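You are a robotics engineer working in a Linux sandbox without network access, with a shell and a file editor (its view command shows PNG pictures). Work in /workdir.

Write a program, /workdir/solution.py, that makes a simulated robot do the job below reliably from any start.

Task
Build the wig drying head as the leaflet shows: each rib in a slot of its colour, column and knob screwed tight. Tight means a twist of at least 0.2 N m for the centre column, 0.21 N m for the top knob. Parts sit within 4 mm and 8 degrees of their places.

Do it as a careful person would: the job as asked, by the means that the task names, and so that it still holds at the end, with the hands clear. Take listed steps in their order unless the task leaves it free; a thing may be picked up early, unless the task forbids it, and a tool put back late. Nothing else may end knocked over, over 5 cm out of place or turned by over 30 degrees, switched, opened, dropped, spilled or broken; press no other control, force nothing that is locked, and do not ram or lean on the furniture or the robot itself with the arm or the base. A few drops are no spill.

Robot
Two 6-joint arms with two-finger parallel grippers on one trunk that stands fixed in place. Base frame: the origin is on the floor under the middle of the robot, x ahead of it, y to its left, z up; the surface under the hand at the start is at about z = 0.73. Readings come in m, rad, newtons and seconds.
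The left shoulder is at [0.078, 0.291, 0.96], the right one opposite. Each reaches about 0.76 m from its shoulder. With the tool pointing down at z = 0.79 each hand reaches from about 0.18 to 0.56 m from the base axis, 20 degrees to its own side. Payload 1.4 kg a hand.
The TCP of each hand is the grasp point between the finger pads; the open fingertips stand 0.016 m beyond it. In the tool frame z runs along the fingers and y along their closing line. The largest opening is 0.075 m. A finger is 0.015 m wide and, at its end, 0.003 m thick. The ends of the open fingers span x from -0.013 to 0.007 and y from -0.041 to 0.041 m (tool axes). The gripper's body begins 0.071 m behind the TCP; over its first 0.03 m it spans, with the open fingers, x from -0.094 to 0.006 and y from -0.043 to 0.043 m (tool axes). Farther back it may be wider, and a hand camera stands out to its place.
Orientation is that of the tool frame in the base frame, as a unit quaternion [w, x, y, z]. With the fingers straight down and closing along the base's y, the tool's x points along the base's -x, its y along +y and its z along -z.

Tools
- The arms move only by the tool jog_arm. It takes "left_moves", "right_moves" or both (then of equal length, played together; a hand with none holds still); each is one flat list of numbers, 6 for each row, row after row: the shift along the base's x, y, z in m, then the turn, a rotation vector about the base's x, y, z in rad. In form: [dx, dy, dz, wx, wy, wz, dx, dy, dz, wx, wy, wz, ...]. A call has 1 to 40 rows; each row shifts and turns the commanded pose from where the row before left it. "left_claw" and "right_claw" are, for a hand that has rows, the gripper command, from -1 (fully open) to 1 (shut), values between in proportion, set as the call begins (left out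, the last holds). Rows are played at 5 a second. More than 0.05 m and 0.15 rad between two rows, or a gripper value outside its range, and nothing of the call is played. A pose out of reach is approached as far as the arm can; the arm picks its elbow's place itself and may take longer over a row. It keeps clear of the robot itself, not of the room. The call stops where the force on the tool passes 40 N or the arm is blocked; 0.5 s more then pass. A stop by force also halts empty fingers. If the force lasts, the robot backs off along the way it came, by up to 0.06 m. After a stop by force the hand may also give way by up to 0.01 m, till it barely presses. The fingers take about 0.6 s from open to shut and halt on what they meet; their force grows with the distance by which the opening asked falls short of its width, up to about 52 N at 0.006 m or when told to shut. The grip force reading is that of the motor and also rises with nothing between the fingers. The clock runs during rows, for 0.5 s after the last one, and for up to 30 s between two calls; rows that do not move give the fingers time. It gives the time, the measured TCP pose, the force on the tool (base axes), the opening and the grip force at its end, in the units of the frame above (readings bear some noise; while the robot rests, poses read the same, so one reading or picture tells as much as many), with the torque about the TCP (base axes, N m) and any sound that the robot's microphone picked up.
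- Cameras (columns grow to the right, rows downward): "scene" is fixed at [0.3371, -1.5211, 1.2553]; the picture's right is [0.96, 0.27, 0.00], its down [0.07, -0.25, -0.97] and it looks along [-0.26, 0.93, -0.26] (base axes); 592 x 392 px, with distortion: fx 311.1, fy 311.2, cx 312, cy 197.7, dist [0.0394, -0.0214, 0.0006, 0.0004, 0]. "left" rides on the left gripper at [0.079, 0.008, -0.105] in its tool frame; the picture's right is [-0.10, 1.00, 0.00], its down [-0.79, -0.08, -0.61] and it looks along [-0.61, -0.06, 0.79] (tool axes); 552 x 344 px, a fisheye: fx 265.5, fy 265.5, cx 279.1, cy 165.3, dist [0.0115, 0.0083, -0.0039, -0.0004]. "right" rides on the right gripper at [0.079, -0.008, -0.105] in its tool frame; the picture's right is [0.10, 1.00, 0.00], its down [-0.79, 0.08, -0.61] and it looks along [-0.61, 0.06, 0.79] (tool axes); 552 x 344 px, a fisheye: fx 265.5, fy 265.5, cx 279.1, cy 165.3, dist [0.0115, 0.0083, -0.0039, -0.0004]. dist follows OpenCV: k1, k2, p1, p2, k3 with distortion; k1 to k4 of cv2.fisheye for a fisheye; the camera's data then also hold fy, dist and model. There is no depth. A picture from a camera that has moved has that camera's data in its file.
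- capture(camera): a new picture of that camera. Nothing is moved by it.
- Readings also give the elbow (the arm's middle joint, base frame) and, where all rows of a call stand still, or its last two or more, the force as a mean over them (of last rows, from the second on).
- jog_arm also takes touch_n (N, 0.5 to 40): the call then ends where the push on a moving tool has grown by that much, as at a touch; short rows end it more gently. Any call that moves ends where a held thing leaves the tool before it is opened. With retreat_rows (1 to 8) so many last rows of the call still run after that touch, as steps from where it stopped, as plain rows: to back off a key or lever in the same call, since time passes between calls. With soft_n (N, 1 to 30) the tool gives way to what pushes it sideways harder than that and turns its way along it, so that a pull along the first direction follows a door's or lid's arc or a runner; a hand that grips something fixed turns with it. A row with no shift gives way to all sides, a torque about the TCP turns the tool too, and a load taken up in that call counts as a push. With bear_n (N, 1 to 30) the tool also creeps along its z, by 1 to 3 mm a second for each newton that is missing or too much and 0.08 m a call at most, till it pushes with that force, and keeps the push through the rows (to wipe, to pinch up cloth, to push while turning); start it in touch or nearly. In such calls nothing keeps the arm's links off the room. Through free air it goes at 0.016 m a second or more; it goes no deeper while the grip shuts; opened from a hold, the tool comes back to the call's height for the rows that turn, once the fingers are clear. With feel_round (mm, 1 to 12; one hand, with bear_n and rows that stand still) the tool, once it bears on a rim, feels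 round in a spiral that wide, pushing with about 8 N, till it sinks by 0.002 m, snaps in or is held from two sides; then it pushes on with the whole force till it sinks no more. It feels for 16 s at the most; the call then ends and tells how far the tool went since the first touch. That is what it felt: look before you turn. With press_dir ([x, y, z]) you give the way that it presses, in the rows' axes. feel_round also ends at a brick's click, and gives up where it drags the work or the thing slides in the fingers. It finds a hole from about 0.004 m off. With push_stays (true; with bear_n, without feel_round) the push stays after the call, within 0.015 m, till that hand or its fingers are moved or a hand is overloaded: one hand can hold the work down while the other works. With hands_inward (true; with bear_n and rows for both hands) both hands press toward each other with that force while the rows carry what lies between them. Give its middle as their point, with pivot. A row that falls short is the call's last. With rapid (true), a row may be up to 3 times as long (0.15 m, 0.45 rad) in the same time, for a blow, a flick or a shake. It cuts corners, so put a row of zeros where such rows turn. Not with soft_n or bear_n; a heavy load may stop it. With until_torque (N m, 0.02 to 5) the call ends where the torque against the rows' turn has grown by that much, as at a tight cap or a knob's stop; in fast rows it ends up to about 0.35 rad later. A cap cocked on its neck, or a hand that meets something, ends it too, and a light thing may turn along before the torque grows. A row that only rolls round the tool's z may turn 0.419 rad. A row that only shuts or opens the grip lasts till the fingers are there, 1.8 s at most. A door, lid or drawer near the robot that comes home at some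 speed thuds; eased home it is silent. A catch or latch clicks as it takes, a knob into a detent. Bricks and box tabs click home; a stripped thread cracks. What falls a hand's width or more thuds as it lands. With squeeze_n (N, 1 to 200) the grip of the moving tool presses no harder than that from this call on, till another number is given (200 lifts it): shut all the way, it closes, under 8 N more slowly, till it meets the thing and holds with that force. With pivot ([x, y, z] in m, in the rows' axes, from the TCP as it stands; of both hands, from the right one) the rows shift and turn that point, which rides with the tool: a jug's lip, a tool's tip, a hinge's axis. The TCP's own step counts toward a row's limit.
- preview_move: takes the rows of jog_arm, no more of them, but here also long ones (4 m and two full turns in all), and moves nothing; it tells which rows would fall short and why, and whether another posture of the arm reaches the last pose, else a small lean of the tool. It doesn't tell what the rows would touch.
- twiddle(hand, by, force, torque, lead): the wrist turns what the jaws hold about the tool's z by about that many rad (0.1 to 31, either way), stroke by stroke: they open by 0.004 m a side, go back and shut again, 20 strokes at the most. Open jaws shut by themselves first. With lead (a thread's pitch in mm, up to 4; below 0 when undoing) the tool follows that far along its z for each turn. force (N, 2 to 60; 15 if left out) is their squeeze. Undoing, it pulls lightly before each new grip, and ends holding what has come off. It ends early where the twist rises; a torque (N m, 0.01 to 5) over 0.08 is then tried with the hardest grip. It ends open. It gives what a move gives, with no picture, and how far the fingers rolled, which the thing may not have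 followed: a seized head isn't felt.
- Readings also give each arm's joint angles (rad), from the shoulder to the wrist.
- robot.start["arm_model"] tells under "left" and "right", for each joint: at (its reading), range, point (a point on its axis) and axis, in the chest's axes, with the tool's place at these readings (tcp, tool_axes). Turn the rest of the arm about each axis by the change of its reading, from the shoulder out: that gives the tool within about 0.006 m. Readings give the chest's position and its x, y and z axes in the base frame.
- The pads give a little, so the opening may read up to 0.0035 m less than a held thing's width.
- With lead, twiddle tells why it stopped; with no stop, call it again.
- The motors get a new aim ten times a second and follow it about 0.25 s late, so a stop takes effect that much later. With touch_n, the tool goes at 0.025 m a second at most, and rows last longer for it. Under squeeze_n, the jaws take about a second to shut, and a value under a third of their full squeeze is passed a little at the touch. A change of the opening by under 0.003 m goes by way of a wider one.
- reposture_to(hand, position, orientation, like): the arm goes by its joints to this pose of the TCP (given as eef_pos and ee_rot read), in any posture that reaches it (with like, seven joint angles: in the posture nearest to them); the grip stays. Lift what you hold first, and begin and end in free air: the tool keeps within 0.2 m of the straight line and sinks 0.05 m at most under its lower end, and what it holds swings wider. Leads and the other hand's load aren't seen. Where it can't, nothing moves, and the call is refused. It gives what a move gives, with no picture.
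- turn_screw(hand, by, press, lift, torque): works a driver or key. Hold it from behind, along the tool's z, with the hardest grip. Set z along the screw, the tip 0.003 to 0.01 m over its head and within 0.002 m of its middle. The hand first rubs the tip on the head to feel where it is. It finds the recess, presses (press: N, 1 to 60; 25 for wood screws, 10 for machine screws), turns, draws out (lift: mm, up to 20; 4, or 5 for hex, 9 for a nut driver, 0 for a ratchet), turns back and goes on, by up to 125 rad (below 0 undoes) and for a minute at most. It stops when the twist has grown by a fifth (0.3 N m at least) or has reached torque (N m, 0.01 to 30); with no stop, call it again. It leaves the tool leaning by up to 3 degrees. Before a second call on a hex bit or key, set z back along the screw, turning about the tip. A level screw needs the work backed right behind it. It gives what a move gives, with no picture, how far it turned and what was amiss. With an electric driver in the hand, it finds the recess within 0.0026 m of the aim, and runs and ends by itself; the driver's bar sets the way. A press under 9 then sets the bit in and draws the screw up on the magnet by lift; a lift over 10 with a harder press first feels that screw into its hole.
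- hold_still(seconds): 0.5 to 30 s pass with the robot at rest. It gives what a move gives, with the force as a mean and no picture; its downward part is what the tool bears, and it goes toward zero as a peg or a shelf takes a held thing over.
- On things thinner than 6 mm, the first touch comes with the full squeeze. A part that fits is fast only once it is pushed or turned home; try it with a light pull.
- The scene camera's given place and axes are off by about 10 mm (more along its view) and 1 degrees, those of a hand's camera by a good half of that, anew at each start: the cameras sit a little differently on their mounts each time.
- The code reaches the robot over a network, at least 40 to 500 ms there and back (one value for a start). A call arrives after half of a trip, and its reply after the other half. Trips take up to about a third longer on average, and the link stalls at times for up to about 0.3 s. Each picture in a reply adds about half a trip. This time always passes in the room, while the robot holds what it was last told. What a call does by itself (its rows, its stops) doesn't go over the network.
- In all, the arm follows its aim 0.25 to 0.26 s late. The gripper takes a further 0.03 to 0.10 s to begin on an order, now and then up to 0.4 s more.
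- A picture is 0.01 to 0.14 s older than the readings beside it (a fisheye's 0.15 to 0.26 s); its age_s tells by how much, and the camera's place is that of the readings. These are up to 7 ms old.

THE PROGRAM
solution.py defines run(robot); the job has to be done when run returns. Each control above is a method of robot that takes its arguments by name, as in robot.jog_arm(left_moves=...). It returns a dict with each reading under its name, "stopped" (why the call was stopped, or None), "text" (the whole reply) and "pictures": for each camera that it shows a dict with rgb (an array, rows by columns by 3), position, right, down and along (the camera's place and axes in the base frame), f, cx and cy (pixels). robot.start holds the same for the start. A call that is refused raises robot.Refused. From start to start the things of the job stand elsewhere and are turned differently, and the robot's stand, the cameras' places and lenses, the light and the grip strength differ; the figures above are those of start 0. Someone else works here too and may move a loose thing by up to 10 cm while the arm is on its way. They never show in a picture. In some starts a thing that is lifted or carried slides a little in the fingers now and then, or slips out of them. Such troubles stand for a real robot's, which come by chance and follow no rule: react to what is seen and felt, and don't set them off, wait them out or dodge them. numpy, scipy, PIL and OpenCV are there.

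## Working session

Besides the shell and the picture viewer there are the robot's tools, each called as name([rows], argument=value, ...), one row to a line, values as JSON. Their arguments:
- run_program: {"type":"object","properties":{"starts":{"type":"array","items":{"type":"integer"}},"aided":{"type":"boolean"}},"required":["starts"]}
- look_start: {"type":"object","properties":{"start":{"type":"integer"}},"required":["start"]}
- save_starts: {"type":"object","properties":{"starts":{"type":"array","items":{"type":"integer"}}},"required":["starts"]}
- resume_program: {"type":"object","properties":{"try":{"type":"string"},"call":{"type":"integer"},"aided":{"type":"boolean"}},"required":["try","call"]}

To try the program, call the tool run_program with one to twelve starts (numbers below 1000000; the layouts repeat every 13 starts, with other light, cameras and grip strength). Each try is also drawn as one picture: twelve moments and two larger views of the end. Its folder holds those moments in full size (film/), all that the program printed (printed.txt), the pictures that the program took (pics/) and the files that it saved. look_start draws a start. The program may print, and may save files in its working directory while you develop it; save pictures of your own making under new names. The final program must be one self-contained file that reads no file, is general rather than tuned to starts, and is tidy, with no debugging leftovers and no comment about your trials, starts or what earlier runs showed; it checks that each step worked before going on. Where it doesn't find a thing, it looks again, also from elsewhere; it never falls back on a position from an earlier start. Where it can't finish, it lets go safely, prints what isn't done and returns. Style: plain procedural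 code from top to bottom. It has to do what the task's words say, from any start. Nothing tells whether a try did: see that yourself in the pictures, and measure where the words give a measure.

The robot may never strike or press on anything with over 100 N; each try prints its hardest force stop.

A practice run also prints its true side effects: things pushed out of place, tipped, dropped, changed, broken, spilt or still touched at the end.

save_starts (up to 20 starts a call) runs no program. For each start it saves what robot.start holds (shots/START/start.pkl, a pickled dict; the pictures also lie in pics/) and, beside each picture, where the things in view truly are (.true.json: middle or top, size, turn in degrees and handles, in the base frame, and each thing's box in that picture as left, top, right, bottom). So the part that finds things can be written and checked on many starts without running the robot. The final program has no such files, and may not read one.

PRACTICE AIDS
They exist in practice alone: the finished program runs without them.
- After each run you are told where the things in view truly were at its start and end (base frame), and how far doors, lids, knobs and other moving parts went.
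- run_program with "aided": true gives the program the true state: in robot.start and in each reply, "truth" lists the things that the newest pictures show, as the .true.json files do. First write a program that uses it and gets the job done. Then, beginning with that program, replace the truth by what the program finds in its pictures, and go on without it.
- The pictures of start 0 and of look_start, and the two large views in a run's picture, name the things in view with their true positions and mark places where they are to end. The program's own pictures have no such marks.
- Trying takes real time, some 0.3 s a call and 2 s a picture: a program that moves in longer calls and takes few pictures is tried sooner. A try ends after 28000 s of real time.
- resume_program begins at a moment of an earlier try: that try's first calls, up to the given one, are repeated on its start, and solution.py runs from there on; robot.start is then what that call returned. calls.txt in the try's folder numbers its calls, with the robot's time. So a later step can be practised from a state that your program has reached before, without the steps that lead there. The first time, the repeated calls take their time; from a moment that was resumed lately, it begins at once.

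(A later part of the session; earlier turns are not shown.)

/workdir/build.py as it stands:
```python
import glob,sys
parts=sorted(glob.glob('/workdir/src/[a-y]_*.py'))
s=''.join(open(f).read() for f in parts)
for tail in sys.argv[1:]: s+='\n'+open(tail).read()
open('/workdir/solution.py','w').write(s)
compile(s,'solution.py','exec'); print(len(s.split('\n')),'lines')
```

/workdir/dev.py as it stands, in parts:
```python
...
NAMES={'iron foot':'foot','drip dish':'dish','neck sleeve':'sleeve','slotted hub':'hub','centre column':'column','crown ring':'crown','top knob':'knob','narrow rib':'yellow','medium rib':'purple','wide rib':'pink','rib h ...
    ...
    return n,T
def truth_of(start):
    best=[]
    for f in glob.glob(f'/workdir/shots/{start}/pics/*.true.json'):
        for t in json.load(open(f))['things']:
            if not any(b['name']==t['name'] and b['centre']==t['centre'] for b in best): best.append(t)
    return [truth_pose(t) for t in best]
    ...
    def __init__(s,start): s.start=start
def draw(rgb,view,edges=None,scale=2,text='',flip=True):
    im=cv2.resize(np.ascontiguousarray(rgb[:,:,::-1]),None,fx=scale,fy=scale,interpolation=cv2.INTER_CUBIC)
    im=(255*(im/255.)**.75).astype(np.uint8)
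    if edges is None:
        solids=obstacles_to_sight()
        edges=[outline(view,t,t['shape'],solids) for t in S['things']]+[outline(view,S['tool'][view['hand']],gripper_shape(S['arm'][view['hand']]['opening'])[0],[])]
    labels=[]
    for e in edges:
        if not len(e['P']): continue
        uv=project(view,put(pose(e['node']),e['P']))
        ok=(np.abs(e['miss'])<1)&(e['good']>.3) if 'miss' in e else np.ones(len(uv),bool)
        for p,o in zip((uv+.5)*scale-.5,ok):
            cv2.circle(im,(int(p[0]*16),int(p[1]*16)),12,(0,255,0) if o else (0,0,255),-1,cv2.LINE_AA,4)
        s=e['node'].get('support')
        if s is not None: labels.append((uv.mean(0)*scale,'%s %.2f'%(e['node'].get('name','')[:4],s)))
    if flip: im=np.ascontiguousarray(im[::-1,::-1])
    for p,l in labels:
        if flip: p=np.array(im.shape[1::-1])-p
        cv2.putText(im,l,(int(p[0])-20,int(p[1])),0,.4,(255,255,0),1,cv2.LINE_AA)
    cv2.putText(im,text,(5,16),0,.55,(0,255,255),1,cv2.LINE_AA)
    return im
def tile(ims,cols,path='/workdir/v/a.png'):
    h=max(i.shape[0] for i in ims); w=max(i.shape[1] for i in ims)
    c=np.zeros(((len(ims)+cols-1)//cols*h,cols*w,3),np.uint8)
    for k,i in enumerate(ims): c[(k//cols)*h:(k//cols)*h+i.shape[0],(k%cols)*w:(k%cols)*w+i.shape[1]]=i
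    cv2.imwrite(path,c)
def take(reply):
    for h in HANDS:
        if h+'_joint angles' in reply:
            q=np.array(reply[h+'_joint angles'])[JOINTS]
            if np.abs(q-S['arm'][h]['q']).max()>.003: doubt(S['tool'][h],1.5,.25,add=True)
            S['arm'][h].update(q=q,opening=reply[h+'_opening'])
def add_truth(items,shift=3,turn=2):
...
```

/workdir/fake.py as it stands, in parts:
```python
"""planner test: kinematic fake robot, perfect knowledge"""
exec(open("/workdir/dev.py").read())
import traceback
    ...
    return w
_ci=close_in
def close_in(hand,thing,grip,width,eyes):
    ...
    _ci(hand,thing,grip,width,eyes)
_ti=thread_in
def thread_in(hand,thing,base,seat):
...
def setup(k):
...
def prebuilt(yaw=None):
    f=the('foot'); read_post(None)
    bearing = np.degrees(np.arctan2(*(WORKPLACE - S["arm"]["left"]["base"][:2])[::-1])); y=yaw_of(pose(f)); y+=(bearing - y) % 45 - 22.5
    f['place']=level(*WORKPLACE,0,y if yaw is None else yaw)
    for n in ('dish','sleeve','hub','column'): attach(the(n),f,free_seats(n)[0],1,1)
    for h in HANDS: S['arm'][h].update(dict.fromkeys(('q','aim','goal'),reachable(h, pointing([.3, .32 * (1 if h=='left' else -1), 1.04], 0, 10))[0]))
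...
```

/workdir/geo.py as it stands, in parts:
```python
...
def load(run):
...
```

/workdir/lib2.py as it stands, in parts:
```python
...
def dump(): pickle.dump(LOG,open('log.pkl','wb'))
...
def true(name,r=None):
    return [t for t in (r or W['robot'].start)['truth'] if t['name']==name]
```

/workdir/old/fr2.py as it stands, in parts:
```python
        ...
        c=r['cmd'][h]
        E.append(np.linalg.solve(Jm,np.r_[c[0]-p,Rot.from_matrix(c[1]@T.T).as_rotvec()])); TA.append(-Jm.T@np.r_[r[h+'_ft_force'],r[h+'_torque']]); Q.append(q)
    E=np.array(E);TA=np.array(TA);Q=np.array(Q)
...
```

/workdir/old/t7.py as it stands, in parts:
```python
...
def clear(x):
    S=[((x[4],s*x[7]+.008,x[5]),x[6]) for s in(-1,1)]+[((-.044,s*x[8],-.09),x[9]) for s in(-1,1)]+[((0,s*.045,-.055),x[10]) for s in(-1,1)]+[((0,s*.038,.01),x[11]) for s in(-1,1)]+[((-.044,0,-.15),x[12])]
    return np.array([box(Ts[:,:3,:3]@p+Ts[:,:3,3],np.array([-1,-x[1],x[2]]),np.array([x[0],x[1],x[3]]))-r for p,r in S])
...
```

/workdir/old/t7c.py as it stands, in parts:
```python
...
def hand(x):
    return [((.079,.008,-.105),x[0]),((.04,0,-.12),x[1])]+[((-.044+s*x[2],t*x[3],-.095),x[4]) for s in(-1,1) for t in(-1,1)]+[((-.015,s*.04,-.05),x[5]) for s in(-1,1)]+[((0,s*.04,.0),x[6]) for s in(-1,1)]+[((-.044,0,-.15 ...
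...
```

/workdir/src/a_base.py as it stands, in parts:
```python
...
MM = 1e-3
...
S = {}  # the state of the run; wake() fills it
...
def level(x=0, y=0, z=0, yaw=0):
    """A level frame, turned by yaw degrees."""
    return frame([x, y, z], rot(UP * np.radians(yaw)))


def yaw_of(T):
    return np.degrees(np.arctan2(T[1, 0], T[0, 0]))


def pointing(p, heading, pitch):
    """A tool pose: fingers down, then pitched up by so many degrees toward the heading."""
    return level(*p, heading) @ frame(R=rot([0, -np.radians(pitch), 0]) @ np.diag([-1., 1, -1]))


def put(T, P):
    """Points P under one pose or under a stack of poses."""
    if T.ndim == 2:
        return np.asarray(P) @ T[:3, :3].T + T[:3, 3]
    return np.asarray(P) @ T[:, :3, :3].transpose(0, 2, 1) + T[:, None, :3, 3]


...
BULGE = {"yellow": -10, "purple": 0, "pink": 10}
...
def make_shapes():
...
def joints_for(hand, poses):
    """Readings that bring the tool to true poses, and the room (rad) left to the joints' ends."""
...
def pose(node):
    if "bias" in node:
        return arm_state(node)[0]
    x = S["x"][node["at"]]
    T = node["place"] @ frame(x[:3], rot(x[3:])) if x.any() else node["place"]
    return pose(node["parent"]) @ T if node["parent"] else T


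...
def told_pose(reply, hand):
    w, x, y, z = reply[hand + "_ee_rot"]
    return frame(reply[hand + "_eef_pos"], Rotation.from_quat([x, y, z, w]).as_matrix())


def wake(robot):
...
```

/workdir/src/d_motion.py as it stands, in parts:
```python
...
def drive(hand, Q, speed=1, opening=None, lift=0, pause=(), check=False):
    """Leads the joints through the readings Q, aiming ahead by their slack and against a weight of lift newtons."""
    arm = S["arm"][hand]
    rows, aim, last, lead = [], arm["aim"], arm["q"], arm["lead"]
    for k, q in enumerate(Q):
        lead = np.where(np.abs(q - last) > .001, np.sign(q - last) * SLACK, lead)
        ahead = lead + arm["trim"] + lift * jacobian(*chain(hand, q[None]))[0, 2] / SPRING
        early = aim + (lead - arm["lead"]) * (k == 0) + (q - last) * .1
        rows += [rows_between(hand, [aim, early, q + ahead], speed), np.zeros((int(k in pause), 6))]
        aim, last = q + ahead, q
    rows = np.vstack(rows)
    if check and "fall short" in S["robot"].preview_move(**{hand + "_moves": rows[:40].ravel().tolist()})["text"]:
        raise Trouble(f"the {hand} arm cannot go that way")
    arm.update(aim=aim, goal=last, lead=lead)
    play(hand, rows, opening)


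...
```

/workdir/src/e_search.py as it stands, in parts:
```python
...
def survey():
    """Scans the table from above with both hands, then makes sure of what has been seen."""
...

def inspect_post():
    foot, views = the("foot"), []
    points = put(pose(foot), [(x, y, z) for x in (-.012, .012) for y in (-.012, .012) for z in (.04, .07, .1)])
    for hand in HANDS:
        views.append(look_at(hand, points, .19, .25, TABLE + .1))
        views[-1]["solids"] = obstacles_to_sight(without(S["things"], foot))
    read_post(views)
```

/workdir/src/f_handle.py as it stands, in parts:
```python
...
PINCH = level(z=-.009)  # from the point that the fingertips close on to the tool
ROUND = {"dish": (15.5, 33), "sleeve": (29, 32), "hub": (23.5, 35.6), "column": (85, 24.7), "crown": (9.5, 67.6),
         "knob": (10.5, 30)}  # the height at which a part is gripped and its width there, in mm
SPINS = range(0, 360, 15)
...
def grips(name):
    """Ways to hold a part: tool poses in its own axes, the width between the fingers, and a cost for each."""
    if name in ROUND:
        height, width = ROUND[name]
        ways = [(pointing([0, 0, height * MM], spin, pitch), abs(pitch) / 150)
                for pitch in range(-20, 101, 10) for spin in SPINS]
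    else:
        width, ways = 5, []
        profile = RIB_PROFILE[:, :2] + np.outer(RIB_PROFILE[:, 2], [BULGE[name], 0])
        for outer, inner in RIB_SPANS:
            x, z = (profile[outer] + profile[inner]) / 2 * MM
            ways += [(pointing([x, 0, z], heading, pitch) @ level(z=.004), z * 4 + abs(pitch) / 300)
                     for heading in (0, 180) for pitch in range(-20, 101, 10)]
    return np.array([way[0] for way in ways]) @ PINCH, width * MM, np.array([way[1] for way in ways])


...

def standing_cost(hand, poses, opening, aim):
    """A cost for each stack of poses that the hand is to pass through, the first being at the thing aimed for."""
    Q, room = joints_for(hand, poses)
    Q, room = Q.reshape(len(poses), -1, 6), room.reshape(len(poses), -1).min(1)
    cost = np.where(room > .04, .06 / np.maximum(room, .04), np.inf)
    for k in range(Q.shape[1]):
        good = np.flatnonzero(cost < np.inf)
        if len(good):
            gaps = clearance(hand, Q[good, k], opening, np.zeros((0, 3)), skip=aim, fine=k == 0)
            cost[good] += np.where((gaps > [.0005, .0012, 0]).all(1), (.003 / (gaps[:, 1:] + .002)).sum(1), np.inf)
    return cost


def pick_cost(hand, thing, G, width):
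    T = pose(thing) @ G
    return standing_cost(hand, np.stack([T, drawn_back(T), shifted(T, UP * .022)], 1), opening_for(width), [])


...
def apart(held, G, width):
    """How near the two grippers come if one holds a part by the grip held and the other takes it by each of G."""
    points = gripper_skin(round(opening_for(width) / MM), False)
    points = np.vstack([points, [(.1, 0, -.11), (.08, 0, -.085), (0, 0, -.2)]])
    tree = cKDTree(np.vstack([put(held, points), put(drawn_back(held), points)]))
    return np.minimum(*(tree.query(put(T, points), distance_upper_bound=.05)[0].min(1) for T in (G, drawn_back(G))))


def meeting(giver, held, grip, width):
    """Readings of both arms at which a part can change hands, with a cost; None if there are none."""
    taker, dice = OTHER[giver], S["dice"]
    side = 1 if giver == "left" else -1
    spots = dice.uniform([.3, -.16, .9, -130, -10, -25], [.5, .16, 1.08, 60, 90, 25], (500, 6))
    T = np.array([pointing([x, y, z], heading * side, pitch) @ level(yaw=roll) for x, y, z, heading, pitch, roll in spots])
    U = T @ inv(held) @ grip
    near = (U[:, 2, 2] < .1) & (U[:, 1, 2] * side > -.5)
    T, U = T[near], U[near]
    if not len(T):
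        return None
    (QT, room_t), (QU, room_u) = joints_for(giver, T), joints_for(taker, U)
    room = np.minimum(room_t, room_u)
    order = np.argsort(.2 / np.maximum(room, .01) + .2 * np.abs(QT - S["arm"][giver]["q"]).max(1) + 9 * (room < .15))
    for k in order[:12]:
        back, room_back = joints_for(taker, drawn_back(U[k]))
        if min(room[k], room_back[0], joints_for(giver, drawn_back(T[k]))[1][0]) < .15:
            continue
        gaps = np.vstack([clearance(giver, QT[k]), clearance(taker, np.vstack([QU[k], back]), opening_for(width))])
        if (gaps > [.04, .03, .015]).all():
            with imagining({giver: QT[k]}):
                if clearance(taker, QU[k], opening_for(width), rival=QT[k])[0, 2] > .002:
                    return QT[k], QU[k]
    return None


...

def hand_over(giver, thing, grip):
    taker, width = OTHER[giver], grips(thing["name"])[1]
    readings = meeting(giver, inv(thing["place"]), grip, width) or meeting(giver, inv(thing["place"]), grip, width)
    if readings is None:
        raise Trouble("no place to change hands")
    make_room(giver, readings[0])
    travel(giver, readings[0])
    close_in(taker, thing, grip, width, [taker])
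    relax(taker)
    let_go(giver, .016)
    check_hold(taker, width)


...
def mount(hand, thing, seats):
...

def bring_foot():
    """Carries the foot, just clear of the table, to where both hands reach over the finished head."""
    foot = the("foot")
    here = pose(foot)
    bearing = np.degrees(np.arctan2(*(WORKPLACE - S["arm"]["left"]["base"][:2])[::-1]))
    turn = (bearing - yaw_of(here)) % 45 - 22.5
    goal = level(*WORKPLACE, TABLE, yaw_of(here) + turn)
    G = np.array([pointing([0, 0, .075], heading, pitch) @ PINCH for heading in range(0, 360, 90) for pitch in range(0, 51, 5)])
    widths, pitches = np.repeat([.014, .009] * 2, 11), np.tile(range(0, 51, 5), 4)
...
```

```bash
cd /workdir; cat > u4.py <<'E'
import sys; sys.argv=sys.argv[:1]
exec(open('fake.py').read().split("if __name__")[0])
def desc(G):
    return '(%3.0f %3.0f) ang %4.0f cam%s'%(G[0,3]*1e3,G[2,3]*1e3,np.degrees(np.arctan2(-G[0,2],-G[2,2])),'+' if G[1,1]<0 else '-')
for K in range(13):
    setup(K); prebuilt(); out=[]
    for t in sorted([t for t in S['things'] if t['name'] in BULGE and pose(t)[1,3]<.1],key=lambda t:pose(t)[0,3]):
        G,width,lik=grips(t['name']); c=pick_cost('right',t,G,width)
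        out.append('%s %d'%(t['name'],(c<9).sum()))
    t2=the('crown'); G,width,lik=grips('crown'); cc=(pick_cost('right',t2,G,width)<9)
    print(K,out,pose(t)[:2,3],'%.0f'%yaw_of(pose(t)),'crown',pose(t2)[:2,3],cc.sum(),sorted({round(np.degrees(np.arccos(-g[2,2]))) for g in G[cc]}))
G,width,lik=grips('purple')
for first in [k for k in range(len(G)) if desc(G[k]) in('(-31 116) ang  -70 cam-','(-31 115) ang  -80 cam-')]:
    gap_=apart(G[first],G,width); print(desc(G[first]),[desc(G[k])+' %.0f'%(gap_[k]*1e3) for k in range(len(G)) if gap_[k]>.015 and -G[k][2,2]>.45])
E
python3 u4.py 0 2>&1 | cut -c1-1500
```

```text
0 ['purple 18', 'yellow 15', 'purple 8', 'pink 2'] [ 0.79 -0.16] 43 crown [ 0.66 -0.27] 0 []
1 ['purple 24', 'yellow 23', 'purple 19', 'pink 15'] [ 0.73 -0.17] 36 crown [ 0.68 -0.33] 0 []
2 ['purple 27', 'yellow 25', 'purple 21', 'pink 16'] [ 0.72 -0.17] 42 crown [ 0.71 -0.31] 0 []
3 ['purple 23', 'yellow 19', 'purple 14', 'pink 7'] [ 0.76 -0.18] 47 crown [ 0.6  -0.32] 0 []
4 ['purple 19', 'yellow 20', 'purple 18', 'pink 17'] [ 0.73 -0.17] 17 crown [ 0.64 -0.3 ] 0 []
5 ['purple 20', 'yellow 22', 'purple 19', 'pink 18'] [ 0.72 -0.17] 16 crown [ 0.65 -0.33] 0 []
6 ['purple 19', 'yellow 20', 'purple 19', 'pink 17'] [ 0.73 -0.18] 14 crown [ 0.68 -0.33] 0 []
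7 ['purple 25', 'yellow 24', 'purple 20', 'pink 16'] [ 0.72 -0.19] 34 crown [ 0.64 -0.34] 0 []
8 ['purple 24', 'yellow 21', 'purple 15', 'pink 7'] [ 0.75 -0.17] 45 crown [ 0.66 -0.3 ] 0 []
9 ['purple 25', 'yellow 22', 'purple 14', 'pink 4'] [ 0.74 -0.15] 58 crown [ 0.73 -0.3 ] 0 []
10 ['purple 23', 'yellow 25', 'purple 25', 'pink 23'] [ 0.67 -0.22] 2 crown [ 0.67 -0.34] 0 []
11 ['purple 26', 'yellow 20', 'purple 13', 'pink 6'] [ 0.74 -0.2 ] 57 crown [ 0.6  -0.31] 0 []
12 ['purple 27', 'yellow 28', 'purple 25', 'pink 22'] [ 0.68 -0.19] 19 crown [ 0.7  -0.32] 0 []
(-31 116) ang  -70 cam- ['( 25  51) ang   20 cam- 21', '( 26  51) ang   30 cam+ 22', '( 26  50) ang   40 cam+ 33', '( 27  50) ang   50 cam+ 43', '( 27  49) ang   60 cam+ 49', '( 26  74) ang   20 cam- 35', '( 25  74) ang   10 cam- 18', '( 26  74) ang   20 cam+ 16', '( 27  73) ang   30 cam+ 23', '( 28  73) ang   40 cam+ 32', '( 28  72) ang   50 cam+ 37', '( 29  72) ang   60 cam+ 42', '( 21  89) ang   20 cam- 32', '( 20  89) ang   10 cam- 21', '( 21  89) ang   20 cam+ 15', '( 22  89) ang   30 cam+ 19', '( 23  88) ang   40 cam+ 24', '( 23  88) ang   50 cam+ 28', '( 24  87) ang   60 cam+ 31']
(-31 115) ang  -80 cam- ['( 25  51) ang   20 cam- 25', '( 26  51) ang   30 cam+ 22', '( 26  50) ang   40 cam+ 33', '( 27  50) ang   50 cam+ 42', '( 27  49) ang   60 cam+ 48', '( 26  74) ang   20 cam- 40', '( 25  74) ang   10 cam- 24', '( 26  74) ang   20 cam+ 17', '( 27  73) ang   30 cam+ 24', '( 28  73) ang   40 cam+ 32', '( 28  72) ang   50 cam+ 37', '( 29  72) ang   60 cam+ 40', '( 21  89) ang   20 cam- 30', '( 20  89) ang   10 cam- 29', '( 21  89) ang   20 cam+ 15', '( 22  89) ang   30 cam+ 20', '( 23  88) ang   40 cam+ 25', '( 23  88) ang   50 cam+ 29', '( 24  87) ang   60 cam+ 30']
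```

```bash
cd /workdir; python3 - <<'E'
s=open('src/f_handle.py').read()
s=s.replace('''ROUND = {"dish": (15.5, 33), "sleeve": (29, 32), "hub": (23.5, 35.6), "column": (85, 24.7), "crown": (9.5, 67.6),
         "knob": (10.5, 30)}  # the height at which a part is gripped and its width there, in mm''',
'''ROUND = {"dish": (8, 33), "sleeve": (22, 32), "hub": (16, 35.6), "column": (78, 24.7), "crown": (1.5, 67.6),
         "knob": (3.5, 30)}  # the height down to which the fingertips reach on a part and its width there, in mm''')
s=s.replace('''        height, width = ROUND[name]
        ways = [(pointing([0, 0, height * MM], spin, pitch), abs(pitch) / 150)
                for pitch in range(-20, 101, 10) for spin in SPINS]
''','''        (floor, width), ways = ROUND[name], []
        for pitch in (-20, -10, 0, 10, 20, 30, 35, 40, 44, 48, 60, 75, 90):
            height = floor - put(pointing([0, 0, 0], 0, pitch), [(-4.5, 0, 7.5), (9.5, 0, 7.5)])[:, 2].min()
            ways += [(pointing([0, 0, height * MM], spin, pitch), abs(pitch) / 150) for spin in SPINS]
''')
open('src/f_handle.py','w').write(s)
E
cat > u4.py <<'E'
import sys; sys.argv=sys.argv[:1]
exec(open('fake.py').read().split("if __name__")[0])
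def desc(G):
    return '(%3.0f %3.0f) ang %4.0f cam%s'%(G[0,3]*1e3,G[2,3]*1e3,np.degrees(np.arctan2(-G[0,2],-G[2,2])),'+' if G[1,1]<0 else '-')
for K in range(13):
    setup(K); prebuilt(); out=[]
    t2=the('crown'); G,width,lik=grips('crown'); cc=(pick_cost('right',t2,G,width)<9)
    print(K,'crown',pose(t2)[:2,3],cc.sum(),sorted({round(np.degrees(np.arccos(-g[2,2]))) for g in G[cc]}),end='; ')
    for n in ('column','hub','knob','sleeve','dish'):
        t2=the(n); G,width,lik=grips(n); h='right' if pose(t2)[1,3]<0 else 'left'; cc=(pick_cost(h,t2,G,width)<9); v=[round(np.degrees(np.arccos(-g[2,2]))) for g in G[cc]]
        print(n,pose(t2)[:2,3],cc.sum(),min(v,default=None),end='; ')
    print()
G,width,lik=grips('purple'); D={desc(g):g for g in G}
held=D['(-31 116) ang  -70 cam-']
for g in ('( 28  73) ang   40 cam+','( 26  74) ang   20 cam-'):
    spots = S['dice'].uniform([.28, -.2, .88, -60, -20, -130], [.55, .2, 1.2, 150, 130, 130], (8000, 6))
    T = np.array([pointing([x, y, z], heading, pitch) @ level(yaw=roll) for x, y, z, heading, pitch, roll in spots])
    U=T@inv(held)@D[g]; QT,rt=joints_for('right',T); k=rt>.25; QU,ru=joints_for('left',U[k]); ok=ru>.25
    print(g,k.sum(),ok.sum()); o=np.argsort(-np.minimum(rt[k],ru))[:12]
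    print(np.c_[spots[k][o],np.minimum(rt[k],ru)[o],U[k][o][:,:3,2]])
E
python3 u4.py 0 2>&1 | cut -c1-1500
```

```text
0 crown [ 0.66 -0.27] 33 [30, 35, 40, 44, 48]; column [0.32 0.04] 137 0; hub [0.32 0.04] 19 20; knob [0.18 0.42] 7 20; sleeve [0.32 0.04] 0 None; dish [0.32 0.04] 0 None; 
1 crown [ 0.68 -0.33] 24 [35, 40, 44, 48]; column [0.32 0.04] 137 0; hub [0.32 0.04] 20 20; knob [0.22 0.35] 19 0; sleeve [0.32 0.04] 0 None; dish [0.32 0.04] 0 None; 
2 crown [ 0.71 -0.31] 11 [40, 44, 48]; column [0.32 0.04] 137 0; hub [0.32 0.04] 18 20; knob [0.27 0.47] 83 0; sleeve [0.32 0.04] 0 None; dish [0.32 0.04] 0 None; 
3 crown [ 0.6  -0.32] 59 [20, 30, 35, 40, 44, 48]; column [0.32 0.04] 137 0; hub [0.32 0.04] 20 20; knob [0.26 0.36] 60 0; sleeve [0.32 0.04] 0 None; dish [0.32 0.04] 0 None; 
4 crown [ 0.64 -0.3 ] 42 [30, 35, 40, 44, 48]; column [0.32 0.04] 137 0; hub [0.32 0.04] 20 20; knob [0.22 0.4 ] 33 0; sleeve [0.32 0.04] 0 None; dish [0.32 0.04] 0 None; 
5 crown [ 0.65 -0.33] 38 [30, 35, 40, 44, 48]; column [0.32 0.04] 137 0; hub [0.32 0.04] 20 20; knob [0.22 0.41] 40 0; sleeve [0.32 0.04] 0 None; dish [0.32 0.04] 0 None; 
6 crown [ 0.68 -0.33] 22 [35, 40, 44, 48]; column [0.32 0.04] 137 0; hub [0.32 0.04] 19 20; knob [0.26 0.42] 86 0; sleeve [0.32 0.04] 0 None; dish [0.32 0.04] 0 None; 
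7 crown [ 0.64 -0.34] 42 [30, 35, 40, 44, 48]; column [0.32 0.04] 137 0; hub [0.32 0.04] 20 20; knob [0.3  0.43] 86 0; sleeve [0.32 0.04] 0 None; dish [0.32 0.04] 0 None; 
8 crown [ 0.66 -0.3 ] 35 [30, 35, 40, 44, 48]; column [0.32 0.04] 137 0; hub [0.32 0.04] 20 20; knob [0.23 0.47] 58 0; sleeve [0.32 0.04] 0 None; dish [0.32 0.04] 0 None; 
9 crown [ 0.73 -0.3 ] 6 [44, 48]; column [0.32 0.04] 137 0; hub [0.32 0.04] 20 20; knob [0.19 0.33] 0 None; sleeve [0.32 0.04] 0 None; dish [0.32 0.04] 0 None; 
10 crown [ 0.67 -0.34] 29 [30, 35, 40, 44, 48]; column [0.32 0.04] 137 0; hub [0.32 0.04] 20 20; knob [0.25 0.42] 64 0; sleeve [0.32 0.04] 0 None; dish [0.32 0.04] 0 None; 
11 crown [ 0.6  -0.31] 63 [20, 30, 35, 40, 44, 48]; column [0.32 0.04] 137 0; hub [0.32 0.04] 20 20; knob [0.26 0.4 ] 67 0; sleeve [0.32 0.04] 0 None; dish [0.32 0.04] 0 None; 
12 crown [ 0.7  -0.32] 14 [40, 44, 48]; column [0.32 0.04] 137 0; hub [0.32 0.04] 20 20; knob [0.21 0.45] 39 0; sleeve [0.32 0.04] 0 None; dish [0.32 0.04] 0 None; 
( 28  73) ang   40 cam+ 1327 138
[[  0.37  -0.03   1.04  59.53  58.82 -51.9    0.78   0.34  -0.89  -0.32]
 [  0.35  -0.04   1.07  76.95  65.58 -13.95   0.76   0.07  -0.72  -0.69]
 [  0.33  -0.06   1.14  41.81  62.   -53.95   0.73   0.09  -0.94  -0.33]
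 [  0.46  -0.06   0.9   77.68  57.94 -28.65   0.73   0.28  -0.81  -0.52]
 [  0.46  -0.14   1.09  36.08  62.69 -68.66   0.72   0.14  -0.98  -0.15]
 [  0.4    0.06   0.91  77.02  56.84 -27.29   0.71   0.25  -0.82  -0.51]
 [  0.41  -0.09   1.05  66.58  76.64 -38.53   0.71   0.34  -0.69  -0.64]
 [  0.34  -0.16   1.06  34.86  57.91 -52.01   0.7   -0.07  -0.95  -0.31]
 [  0.51  -0.15   1.1   56.11  75.05 -62.31   0.69   0.44  -0.83  -0.33]
 [  0.45   0.12   1.04  81.19  74.96 -36.11   0.68   0.47  -0.61  -0.64]
 [  0.5    0.05   1.14  66.26  75.84 -62.09   0.68   0.58  -0.74  -0.34]
 [  0.44   0.18   1.04  82.62  65.33 -40.78   0.68   0.53  -0.68  -0.5 ]]
( 26  74) ang   20 cam- 1356 149
[[  0.45   0.12   1.02  55.45  81.07 -41.32   0.85   0.48  -0.47  -0.74]
 [  0.41   0.06   0.99  46.03  78.51 -30.78   0.78   0.25  -0.48  -0.84]
 [  0.49   0.1    1.19  47.14  99.11 -71.75   0.78   0.73  -0.61  -0.31]
 [  0.39   0.1    0.9   52.77  72.61 -30.55   0.77   0.25  -0.51  -0.82]
 [  0.46   0.17   1.16  40.5  102.01 -66.97   0.76   0.66  -0.65  -0.38]
 [  0.44   0.11   1.15  32.21  93.39 -60.65   0.71   0.49  -0.72  -0.49]
 [  0.54   0.08   0.91  56.89  81.16 -31.18   0.7    0.36  -0.39  -0.85]
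 [  0.36   0.05   1.2   63.95 101.42 -78.58   0.69   0.9   -0.4   -0.19]
 [  0.47  -0.     1.14  36.21  95.9  -63.22   0.69   0.56  -0.69  -0.45]
 [  0.54   0.18   1.    62.54  92.71 -67.43   0.69   0.83  -0.41  -0.38]
 [  0.39   0.05   1.06  31.52  68.18 -57.31   0.68   0.27  -0.82  -0.5 ]
 [  0.41   0.07   1.    52.41  61.3  -35.59   0.67   0.22  -0.66  -0.71]]
```

```bash
cd /workdir; python3 - <<'E'
s=open('src/f_handle.py').read()
s=s.replace("for pitch in (-20, -10, 0, 10,","for pitch in (-45, -37, -30, -20, -10, 0, 10,")
s=s.replace("""    spots = dice.uniform([.3, -.16, .9, -130, -10, -25], [.5, .16, 1.08, 60, 90, 25], (500, 6))
    T = np.array([pointing([x, y, z], heading * side, pitch) @ level(yaw=roll) for x, y, z, heading, pitch, roll in spots])
""","""    spots = dice.uniform([.32, -.16, .95, -110, 10, -90], [.5, .16, 1.12, 20, 100, 90], (1200, 6))
    T = np.array([pointing([x, y, z], heading * side, pitch) @ level(yaw=roll) for x, y, z, heading, pitch, roll in spots])
""")
open('src/f_handle.py','w').write(s)
E
cat > u4.py <<'E'
import sys; sys.argv=sys.argv[:1]
exec(open('fake.py').read().split("if __name__")[0])
for K in range(13):
    setup(K); print(K,end=' ')
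    for n in ('column','hub','knob','sleeve','dish'):
        t2=the(n); G,width,lik=grips(n); h='right' if pose(t2)[1,3]<0 else 'left'; cc=(pick_cost(h,t2,G,width)<9); v=[round(np.degrees(np.arctan2(g[2,0],-g[2,2]))) for g in G[cc]]
        print(n,pose(t2)[:2,3],cc.sum(),sorted(set(v),key=abs)[:3],end='; ')
    print()
E
python3 u4.py 0 2>&1 | cut -c1-1500
```

```text
0 column [ 0.52 -0.3 ] 125 [0, 10, -10]; hub [ 0.47 -0.15] 107 [0, 10, -10]; knob [0.18 0.42] 27 [20, 30, 37]; sleeve [0.23 0.3 ] 50 [0, 10, -10]; dish [0.25 0.16] 78 [0, 10, -10]; 
1 column [ 0.53 -0.34] 114 [0, 10, -10]; hub [ 0.47 -0.15] 111 [0, 10, -10]; knob [0.22 0.35] 27 [0, 10, -10]; sleeve [0.22 0.28] 62 [0, 10, -10]; dish [0.25 0.16] 97 [0, 10, -10]; 
2 column [ 0.54 -0.31] 111 [0, 10, -10]; hub [ 0.47 -0.16] 111 [0, 10, -10]; knob [0.27 0.47] 117 [0, 10, -10]; sleeve [0.2  0.29] 16 [10, 20, 30]; dish [0.25 0.16] 80 [0, 10, -10]; 
3 column [ 0.51 -0.32] 126 [0, 10, -10]; hub [ 0.5  -0.16] 98 [0, 10, -10]; knob [0.26 0.36] 67 [0, 10, -10]; sleeve [0.28 0.3 ] 98 [0, 10, -10]; dish [0.25 0.16] 92 [0, 10, -10]; 
4 column [ 0.51 -0.27] 126 [0, 10, -10]; hub [ 0.49 -0.15] 91 [0, 10, -10]; knob [0.22 0.4 ] 47 [0, 10, -10]; sleeve [0.25 0.33] 68 [0, 10, -10]; dish [0.25 0.16] 96 [0, 10, -10]; 
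5 column [ 0.51 -0.3 ] 132 [0, 10, -10]; hub [ 0.48 -0.17] 102 [0, 10, -10]; knob [0.22 0.41] 53 [0, 10, -10]; sleeve [0.25 0.29] 68 [0, 10, -10]; dish [0.25 0.16] 89 [0, 10, -10]; 
6 column [ 0.54 -0.33] 111 [0, 10, -10]; hub [ 0.47 -0.14] 108 [0, 10, -10]; knob [0.26 0.42] 117 [0, 10, -10]; sleeve [0.23 0.33] 58 [0, 10, -10]; dish [0.25 0.16] 82 [0, 10, -10]; 
7 column [ 0.55 -0.32] 109 [0, 10, -10]; hub [ 0.48 -0.16] 107 [0, 10, -10]; knob [0.3  0.43] 113 [0, 10, -10]; sleeve [0.23 0.34] 68 [0, 10, -10]; dish [0.25 0.16] 88 [0, 10, -10]; 
8 column [ 0.52 -0.34] 119 [0, 10, -10]; hub [ 0.49 -0.15] 103 [0, 10, -10]; knob [0.23 0.47] 85 [0, 10, -10]; sleeve [0.18 0.25] 12 [10, 20, 30]; dish [0.25 0.16] 86 [0, 10, -10]; 
9 column [ 0.52 -0.32] 125 [0, 10, -10]; hub [ 0.48 -0.17] 106 [0, 10, -10]; knob [0.19 0.33] 0 []; sleeve [0.25 0.34] 57 [0, 10, -10]; dish [0.25 0.16] 88 [0, 10, -10]; 
10 column [ 0.51 -0.33] 125 [0, 10, -10]; hub [ 0.48 -0.17] 107 [0, 10, -10]; knob [0.25 0.42] 89 [0, 10, -10]; sleeve [0.25 0.31] 76 [0, 10, -10]; dish [0.25 0.17] 89 [0, 10, -10]; 
11 column [ 0.52 -0.34] 121 [0, 10, -10]; hub [ 0.48 -0.15] 109 [0, 10, -10]; knob [0.26 0.4 ] 87 [0, 10, -10]; sleeve [0.28 0.29] 92 [0, 10, -10]; dish [0.25 0.16] 89 [0, 10, -10]; 
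12 column [ 0.51 -0.34] 124 [0, 10, -10]; hub [ 0.48 -0.17] 107 [0, 10, -10]; knob [0.21 0.45] 66 [0, 10, -10]; sleeve [0.2  0.28] 18 [10, 20, 30]; dish [0.25 0.17] 86 [0, 10, -10]; 
```

```bash
cd /workdir; df -h . | tail -1; head -12 runs/012_start1/calls.txt | cut -c1-200; grep -c . runs/012_start1/calls.txt; grep -l preview runs/*/calls.txt; ls runs/012_start1/pics | head -5; python3 -c "
import json,glob
f=sorted(glob.glob('shots/0/pics/*.true.json'))[0]; d=json.load(open(f)); print(d.keys()); [print(t) for t in d['things'][:12]]"; grep -n "truth" exp/e1.py old/*.py | head
```

```text
/dev/vda        252G  1.7G   80G   3% /
1 3.9 s jog_arm
2 5.5 s jog_arm
3 7.1 s jog_arm
4 8.8 s jog_arm
5 10.4 s jog_arm
6 11.4 s jog_arm
7 13.8 s jog_arm
8 16.0 s jog_arm
9 18.3 s jog_arm
10 20.6 s jog_arm
11 22.8 s jog_arm
12 23.8 s jog_arm
76
runs/009_start1/calls.txt
runs/009_start2/calls.txt
runs/009_start3/calls.txt
runs/010_start0/calls.txt
000_left.json
000_left.png
000_right.json
000_right.png
000_scene.json
dict_keys(['time_s', 'things'])
{'name': 'iron foot', 'centre': [0.476, 0.07, 0.786], 'size': [0.144, 0.144, 0.112], 'yaw': -19.0, 'tilt': 0, 'foot_top_z': [0.73, 0.842], 'box': [206, 110, 285, 196]}
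{'name': 'drip dish', 'centre': [0.254, 0.158, 0.739], 'size': [0.16, 0.156, 0.018], 'yaw': -55.0, 'tilt': 0, 'foot_top_z': [0.73, 0.748], 'box': [213, -50, 349, 67]}
{'name': 'neck sleeve', 'centre': [0.234, 0.305, 0.75], 'size': [0.032, 0.032, 0.04], 'yaw': -81.0, 'tilt': 0, 'foot_top_z': [0.73, 0.77], 'box': [373, -26, 413, 5]}
{'name': 'slotted hub', 'centre': [0.471, -0.155, 0.743], 'size': [0.139, 0.139, 0.026], 'yaw': -39.0, 'tilt': 0, 'foot_top_z': [0.73, 0.756], 'box': [100, 125, 166, 191]}
{'name': 'narrow rib', 'centre': [0.359, 0.293, 0.8], 'size': [0.056, 0.005, 0.129], 'yaw': 20.0, 'tilt': 0, 'foot_top_z': [0.736, 0.865], 'box': [376, 66, 415, 113]}
{'name': 'medium rib', 'centre': [0.332, 0.379, 0.8], 'size': [0.066, 0.005, 0.129], 'yaw': 20.0, 'tilt': 0, 'foot_top_z': [0.736, 0.865], 'box': [429, 45, 484, 97]}
{'name': 'wide rib', 'centre': [0.352, 0.339, 0.8], 'size': [0.076, 0.005, 0.129], 'yaw': 20.0, 'tilt': 0, 'foot_top_z': [0.736, 0.865], 'box': [403, 55, 452, 112]}
{'name': 'medium rib', 'centre': [0.379, 0.252, 0.8], 'size': [0.066, 0.005, 0.129], 'yaw': 20.0, 'tilt': 0, 'foot_top_z': [0.736, 0.865], 'box': [348, 77, 377, 129]}
{'name': 'narrow rib', 'centre': [0.721, -0.094, 0.8], 'size': [0.056, 0.005, 0.129], 'yaw': 43.0, 'tilt': 0, 'foot_top_z': [0.736, 0.865]}
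{'name': 'medium rib', 'centre': [0.693, -0.058, 0.8], 'size': [0.066, 0.005, 0.129], 'yaw': 43.0, 'tilt': 0, 'foot_top_z': [0.736, 0.865], 'box': [214, 238, 219, 264]}
{'name': 'wide rib', 'centre': [0.789, -0.153, 0.8], 'size': [0.076, 0.005, 0.129], 'yaw': 43.0, 'tilt': 0, 'foot_top_z': [0.736, 0.865]}
{'name': 'medium rib', 'centre': [0.755, -0.124, 0.8], 'size': [0.066, 0.005, 0.129], 'yaw': 43.0, 'tilt': 0, 'foot_top_z': [0.736, 0.865]}
old/lib0.py:36:    r=dict(r); r['state']={k:v for k,v in G['r'].items() if k not in('pictures','text','truth')}
old/lib1.py:46:    r=dict(G['robot'].capture(camera=h)); r['state']={k:v for k,v in G['r'].items() if k not in('pictures','text','truth')}
old/lib1.py:48:def truth(r,name):
old/lib1.py:49:    return [t for t in r['truth'] if t['name']==name]
old/lib1.py:53:    t=truth(r,name)
old/lib1.py:54:    for a in t: print('   truth',name,a['centre'],a['yaw'],a['tilt'],a['foot_top_z'])
old/lib1.py:57:    t=truth(G['r'],name)[k]; return np.array(t['centre']),t['yaw'],t['tilt']
old/t1.py:7:        B=[truth_body(t,S) for t in v['truth'] if t['name'] in S]
old/t4.py:12:            B=[truth_body(t,S) for t in v['truth'] if t['name'] in S]
```

```bash
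cd /workdir; cat >> dev.py <<'E'
exec(open('/workdir/exp/state.py').read())
E
cat > exp/state.py <<'E'
import pickle as _pk
def save_state(path,**more):
    ids={id(p):(n,i) for n,sh in S['shapes'].items() for i,p in enumerate(sh)}
    ids.update({id(sh):(n,None) for n,sh in S['shapes'].items()})
    class P_(_pk.Pickler):
        def persistent_id(s,o): return ids.get(id(o))
    with open(path,'wb') as f: P_(f).dump(dict(S={k:v for k,v in S.items() if k not in('robot','shapes','reply')},**more))
_SH={}
def load_state(path,robot=None):
    if not _SH: _SH.update(make_shapes())
    class U_(_pk.Unpickler):
        def persistent_load(s,k): return _SH[k[0]] if k[1] is None else _SH[k[0]][k[1]]
    d=U_(open(path,'rb')).load(); S.clear(); S.update(d['S'],robot=robot,shapes=_SH); return d
E
cat > exp/tail.py <<'E'
import os, time, traceback
exec(open('/workdir/exp/state.py').read())
_src=open('/workdir/dev.py').read()
exec(_src[_src.index("NAMES="):_src.index("def truth_of")]+_src[_src.index("def draw("):_src.index("def tile(")])
np.set_printoptions(precision=1, suppress=True, linewidth=200)
D=dict(n=0,truth=[],clock=0,step=0,pic=None,t0=time.process_time())
_log=open('log.txt','w')
def log(*a): print('%4d %4.0f'%(D['n'],D['clock']),*a,file=_log,flush=True)
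_print=print
def say(*a): log(*a); _print(D['n'],*a)
class Wrap:
    def __init__(s,r): s.r=r; s.start=r.start; s.Refused=r.Refused
    def __getattr__(s,name):
        def f(**k):
            D['n']+=1; r=getattr(s.r,name)(**k); D['clock']=r.get('clock',D['clock'])
            if name=='capture': D['pic']=r['pictures'][k['camera']]; D['truth']=r.get('truth',[])
            elif name!='preview_move':
                h=k.get('hand') or ('left' if 'left_moves' in k else 'right')
                log('   ',name,h[0],len(k.get(h+'_moves',[]))//6,np.array(r[h+'_eef_pos'])*1e3,'F',np.array(r[h+'_ft_force']),'op %.1f'%(r[h+'_opening']*1e3),r['stopped'] or '',
                    [l for l in r['text'].split('\n') if not l.startswith(('left_','right_','clock','chest','truth'))][:4] if name!='jog_arm' or 'sound' in r['text'] else '')
            return r
        return f
def true_of(t):
    c=[u for u in D['truth'] if NAMES.get(u['name'])==t['name']]
    if not c: return None
    P=t['shape'][0]['corners'] if t['name']!='foot' and t['name']!='column' else np.vstack([p['corners'] for p in t['shape']])
    m=put(pose(t),(P.min(0)+P.max(0))/2); u=min(c,key=lambda u:norm(m-u['centre']))
    return (m-u['centre'])*1e3,u
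_look=look
def look(hand):
    path='look_%03d.pkl'%(D['n']+1); save_state(path,hand=hand)
    before={id(t):pose(t) for t in S['things']}
    v=_look(hand); _pk.dump((D['pic'],D['truth']),open(path.replace('look','pic'),'wb'))
    cv2.imwrite('o_%03d.jpg'%D['n'],draw(D['pic']['rgb'],v,v['edges'],2,'%d %s'%(D['n'],hand)))
    out=[]
    for e in v['edges']:
        t=e['node']; s='%s %.2f'%(t['name'],e['support'])
        if 'shape' in t and (t['name'] not in BULGE or t['parent'].get('name')!='holder') and true_of(t): s+=' e'+str(true_of(t)[0].round()).replace('.','')
        out.append(s)
    log('look',hand[0],'; '.join(out),'| missing',[t['name'] for t in S['missing']])
    return v
def traced(name,ck=False):
    f=globals()[name]
    def g(*a,**k):
        log('>',name,*[x['name'] if isinstance(x,dict) else x for x in a if isinstance(x,(str,dict,int))])
        if ck: save_state('ck_%03d.pkl'%D['n'],fn=name,args=a,step=D['step'],n=D['n'])
        return f(*a,**k)
    globals()[name]=g
for _n in ('install','mount','thread_in','screw_in','hand_over','bring_foot','inspect_post'):
    if _n in globals(): traced(_n,True)
for _n in ('pick','close_in','line_up','watch','let_go','rest','look_at','set_down'):
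    if _n in globals(): traced(_n)
_st=standing
def standing(*a):
    r=_st(*a); log('standing',r[0],'lean %.1f'%r[1]); return r
CFG={}; exec(open('/workdir/exp/cfg.py').read(),globals(),CFG)
def run(robot):
    R=Wrap(robot); first=0
    try:
        if CFG.get('LOAD'):
            d=load_state(CFG['LOAD'],R); D['n']=d['n']; first=D['step']=d['step']
            if 'resume' in CFG: CFG['resume'](d); first+=1
            elif d['fn']=='mount': mount(*d['args']); first+=1
        else:
            wake(R); survey()
        for k in range(first,CFG.get('UNTIL',len(STEPS))):
            D['step']=k; do(STEPS[k]); say('done',k,STEPS[k],'clock %.0f cpu %.0f'%(D['clock'],time.process_time()-D['t0']))
    except Exception:
        say(traceback.format_exc()[-900:])
    save_state('end.pkl',n=D['n'],step=D['step'],fn='end')
E
echo "UNTIL=5" > exp/cfg.py; python3 build.py exp/tail.py
```

```text
1729 lines
```

run_program(starts=[0], aided=true)

```text
start 0: the program ran to its end; ended at 262 s after 185 calls; force stops 0; side effects: none; picture: runs/013_start0/film.png
truly, at the start (base frame, m): iron foot middle [0.476, 0.07, 0.786], turned -19.0 degrees; drip dish middle [0.254, 0.158, 0.739], turned -55.0 degrees; neck sleeve middle [0.234, 0.305, 0.75], turned -81.0 degrees; slotted hub middle [0.471, -0.155, 0.743], turned -39.0 degrees; narrow rib middle [0.359, 0.293, 0.8], turned 20.0 degrees; medium rib middle [0.332, 0.379, 0.8], turned 20.0 degrees; wide rib middle [0.352, 0.339, 0.8], turned 20.0 degrees; medium rib middle [0.379, 0.252, 0.8], turned 20.0 degrees; narrow rib middle [0.721, -0.094, 0.8], turned 43.0 degrees; medium rib middle [0.693, -0.058, 0.8], turned 43.0 degrees; wide rib middle [0.789, -0.153, 0.8], turned 43.0 degrees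; medium rib middle [0.755, -0.124, 0.8], turned 43.0 degrees; crown ring middle [0.66, -0.273, 0.736], turned -22.0 degrees; centre column middle [0.519, -0.297, 0.791], turned -68.0 degrees; top knob middle [0.177, 0.419, 0.739], turned -21.0 degrees; rib holder middle [0.358, 0.317, 0.739], turned -70.0 degrees
truly, at the end (base frame, m): iron foot middle [0.476, 0.07, 0.786], turned -19.0 degrees; drip dish middle [0.477, 0.069, 0.755], turned 60.0 degrees; neck sleeve middle [0.234, 0.305, 0.75], turned -81.0 degrees; slotted hub middle [0.471, -0.155, 0.743], turned -39.0 degrees; narrow rib middle [0.359, 0.293, 0.8], turned 20.0 degrees; medium rib middle [0.332, 0.379, 0.8], turned 20.0 degrees; wide rib middle [0.352, 0.339, 0.8], turned 20.0 degrees; medium rib middle [0.379, 0.252, 0.8], turned 20.0 degrees; narrow rib middle [0.721, -0.094, 0.8], turned 43.0 degrees; medium rib middle [0.693, -0.058, 0.8], turned 43.0 degrees; wide rib middle [0.789, -0.153, 0.8], turned 43.0 degrees; medium rib middle [0.755, -0.124, 0.8], turned 43.0 degrees; crown ring middle [0.66, -0.273, 0.736], turned -22.0 degrees; centre column middle [0.519, -0.297, 0.791], turned -68.0 degrees; top knob middle [0.177, 0.419, 0.739], turned -21.0 degrees; leaflet middle [0.716, 0.235, 0.863], turned -55.0 degrees
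114 done 0 post clock 157 cpu 66
185 Traceback (most recent call last):
  File "solution.py", line 1725, in run
    D['step']=k; do(STEPS[k]); say('done',k,STEPS[k],'clock %.0f cpu %.0f'%(D['clock'],time.process_time()-D['t0']))
                 ~~^^^^^^^^^^
  File "solution.py", line 1650, in do
    install(next_rib() if step == "rib" else the(step))
    ~~~~~~~^^^^^^^^^^^^^^^^^^^^^^^^^^^^^^^^^^^^^^^^^^^^
  File "solution.py", line 1705, in g
    return f(*a,**k)
  File "solution.py", line 1591, in install
    mount(plan[-1][0], thing, seats)
    ~~~~~^^^^^^^^^^^^^^^^^^^^^^^^^^^
  File "solution.py", line 1705, in g
    return f(*a,**k)
  File "solution.py", line 1574, in mount
    raise Trouble(f"the {name} does not sit in its place")
<run_path>.Trouble: the dish does not sit in its place
```

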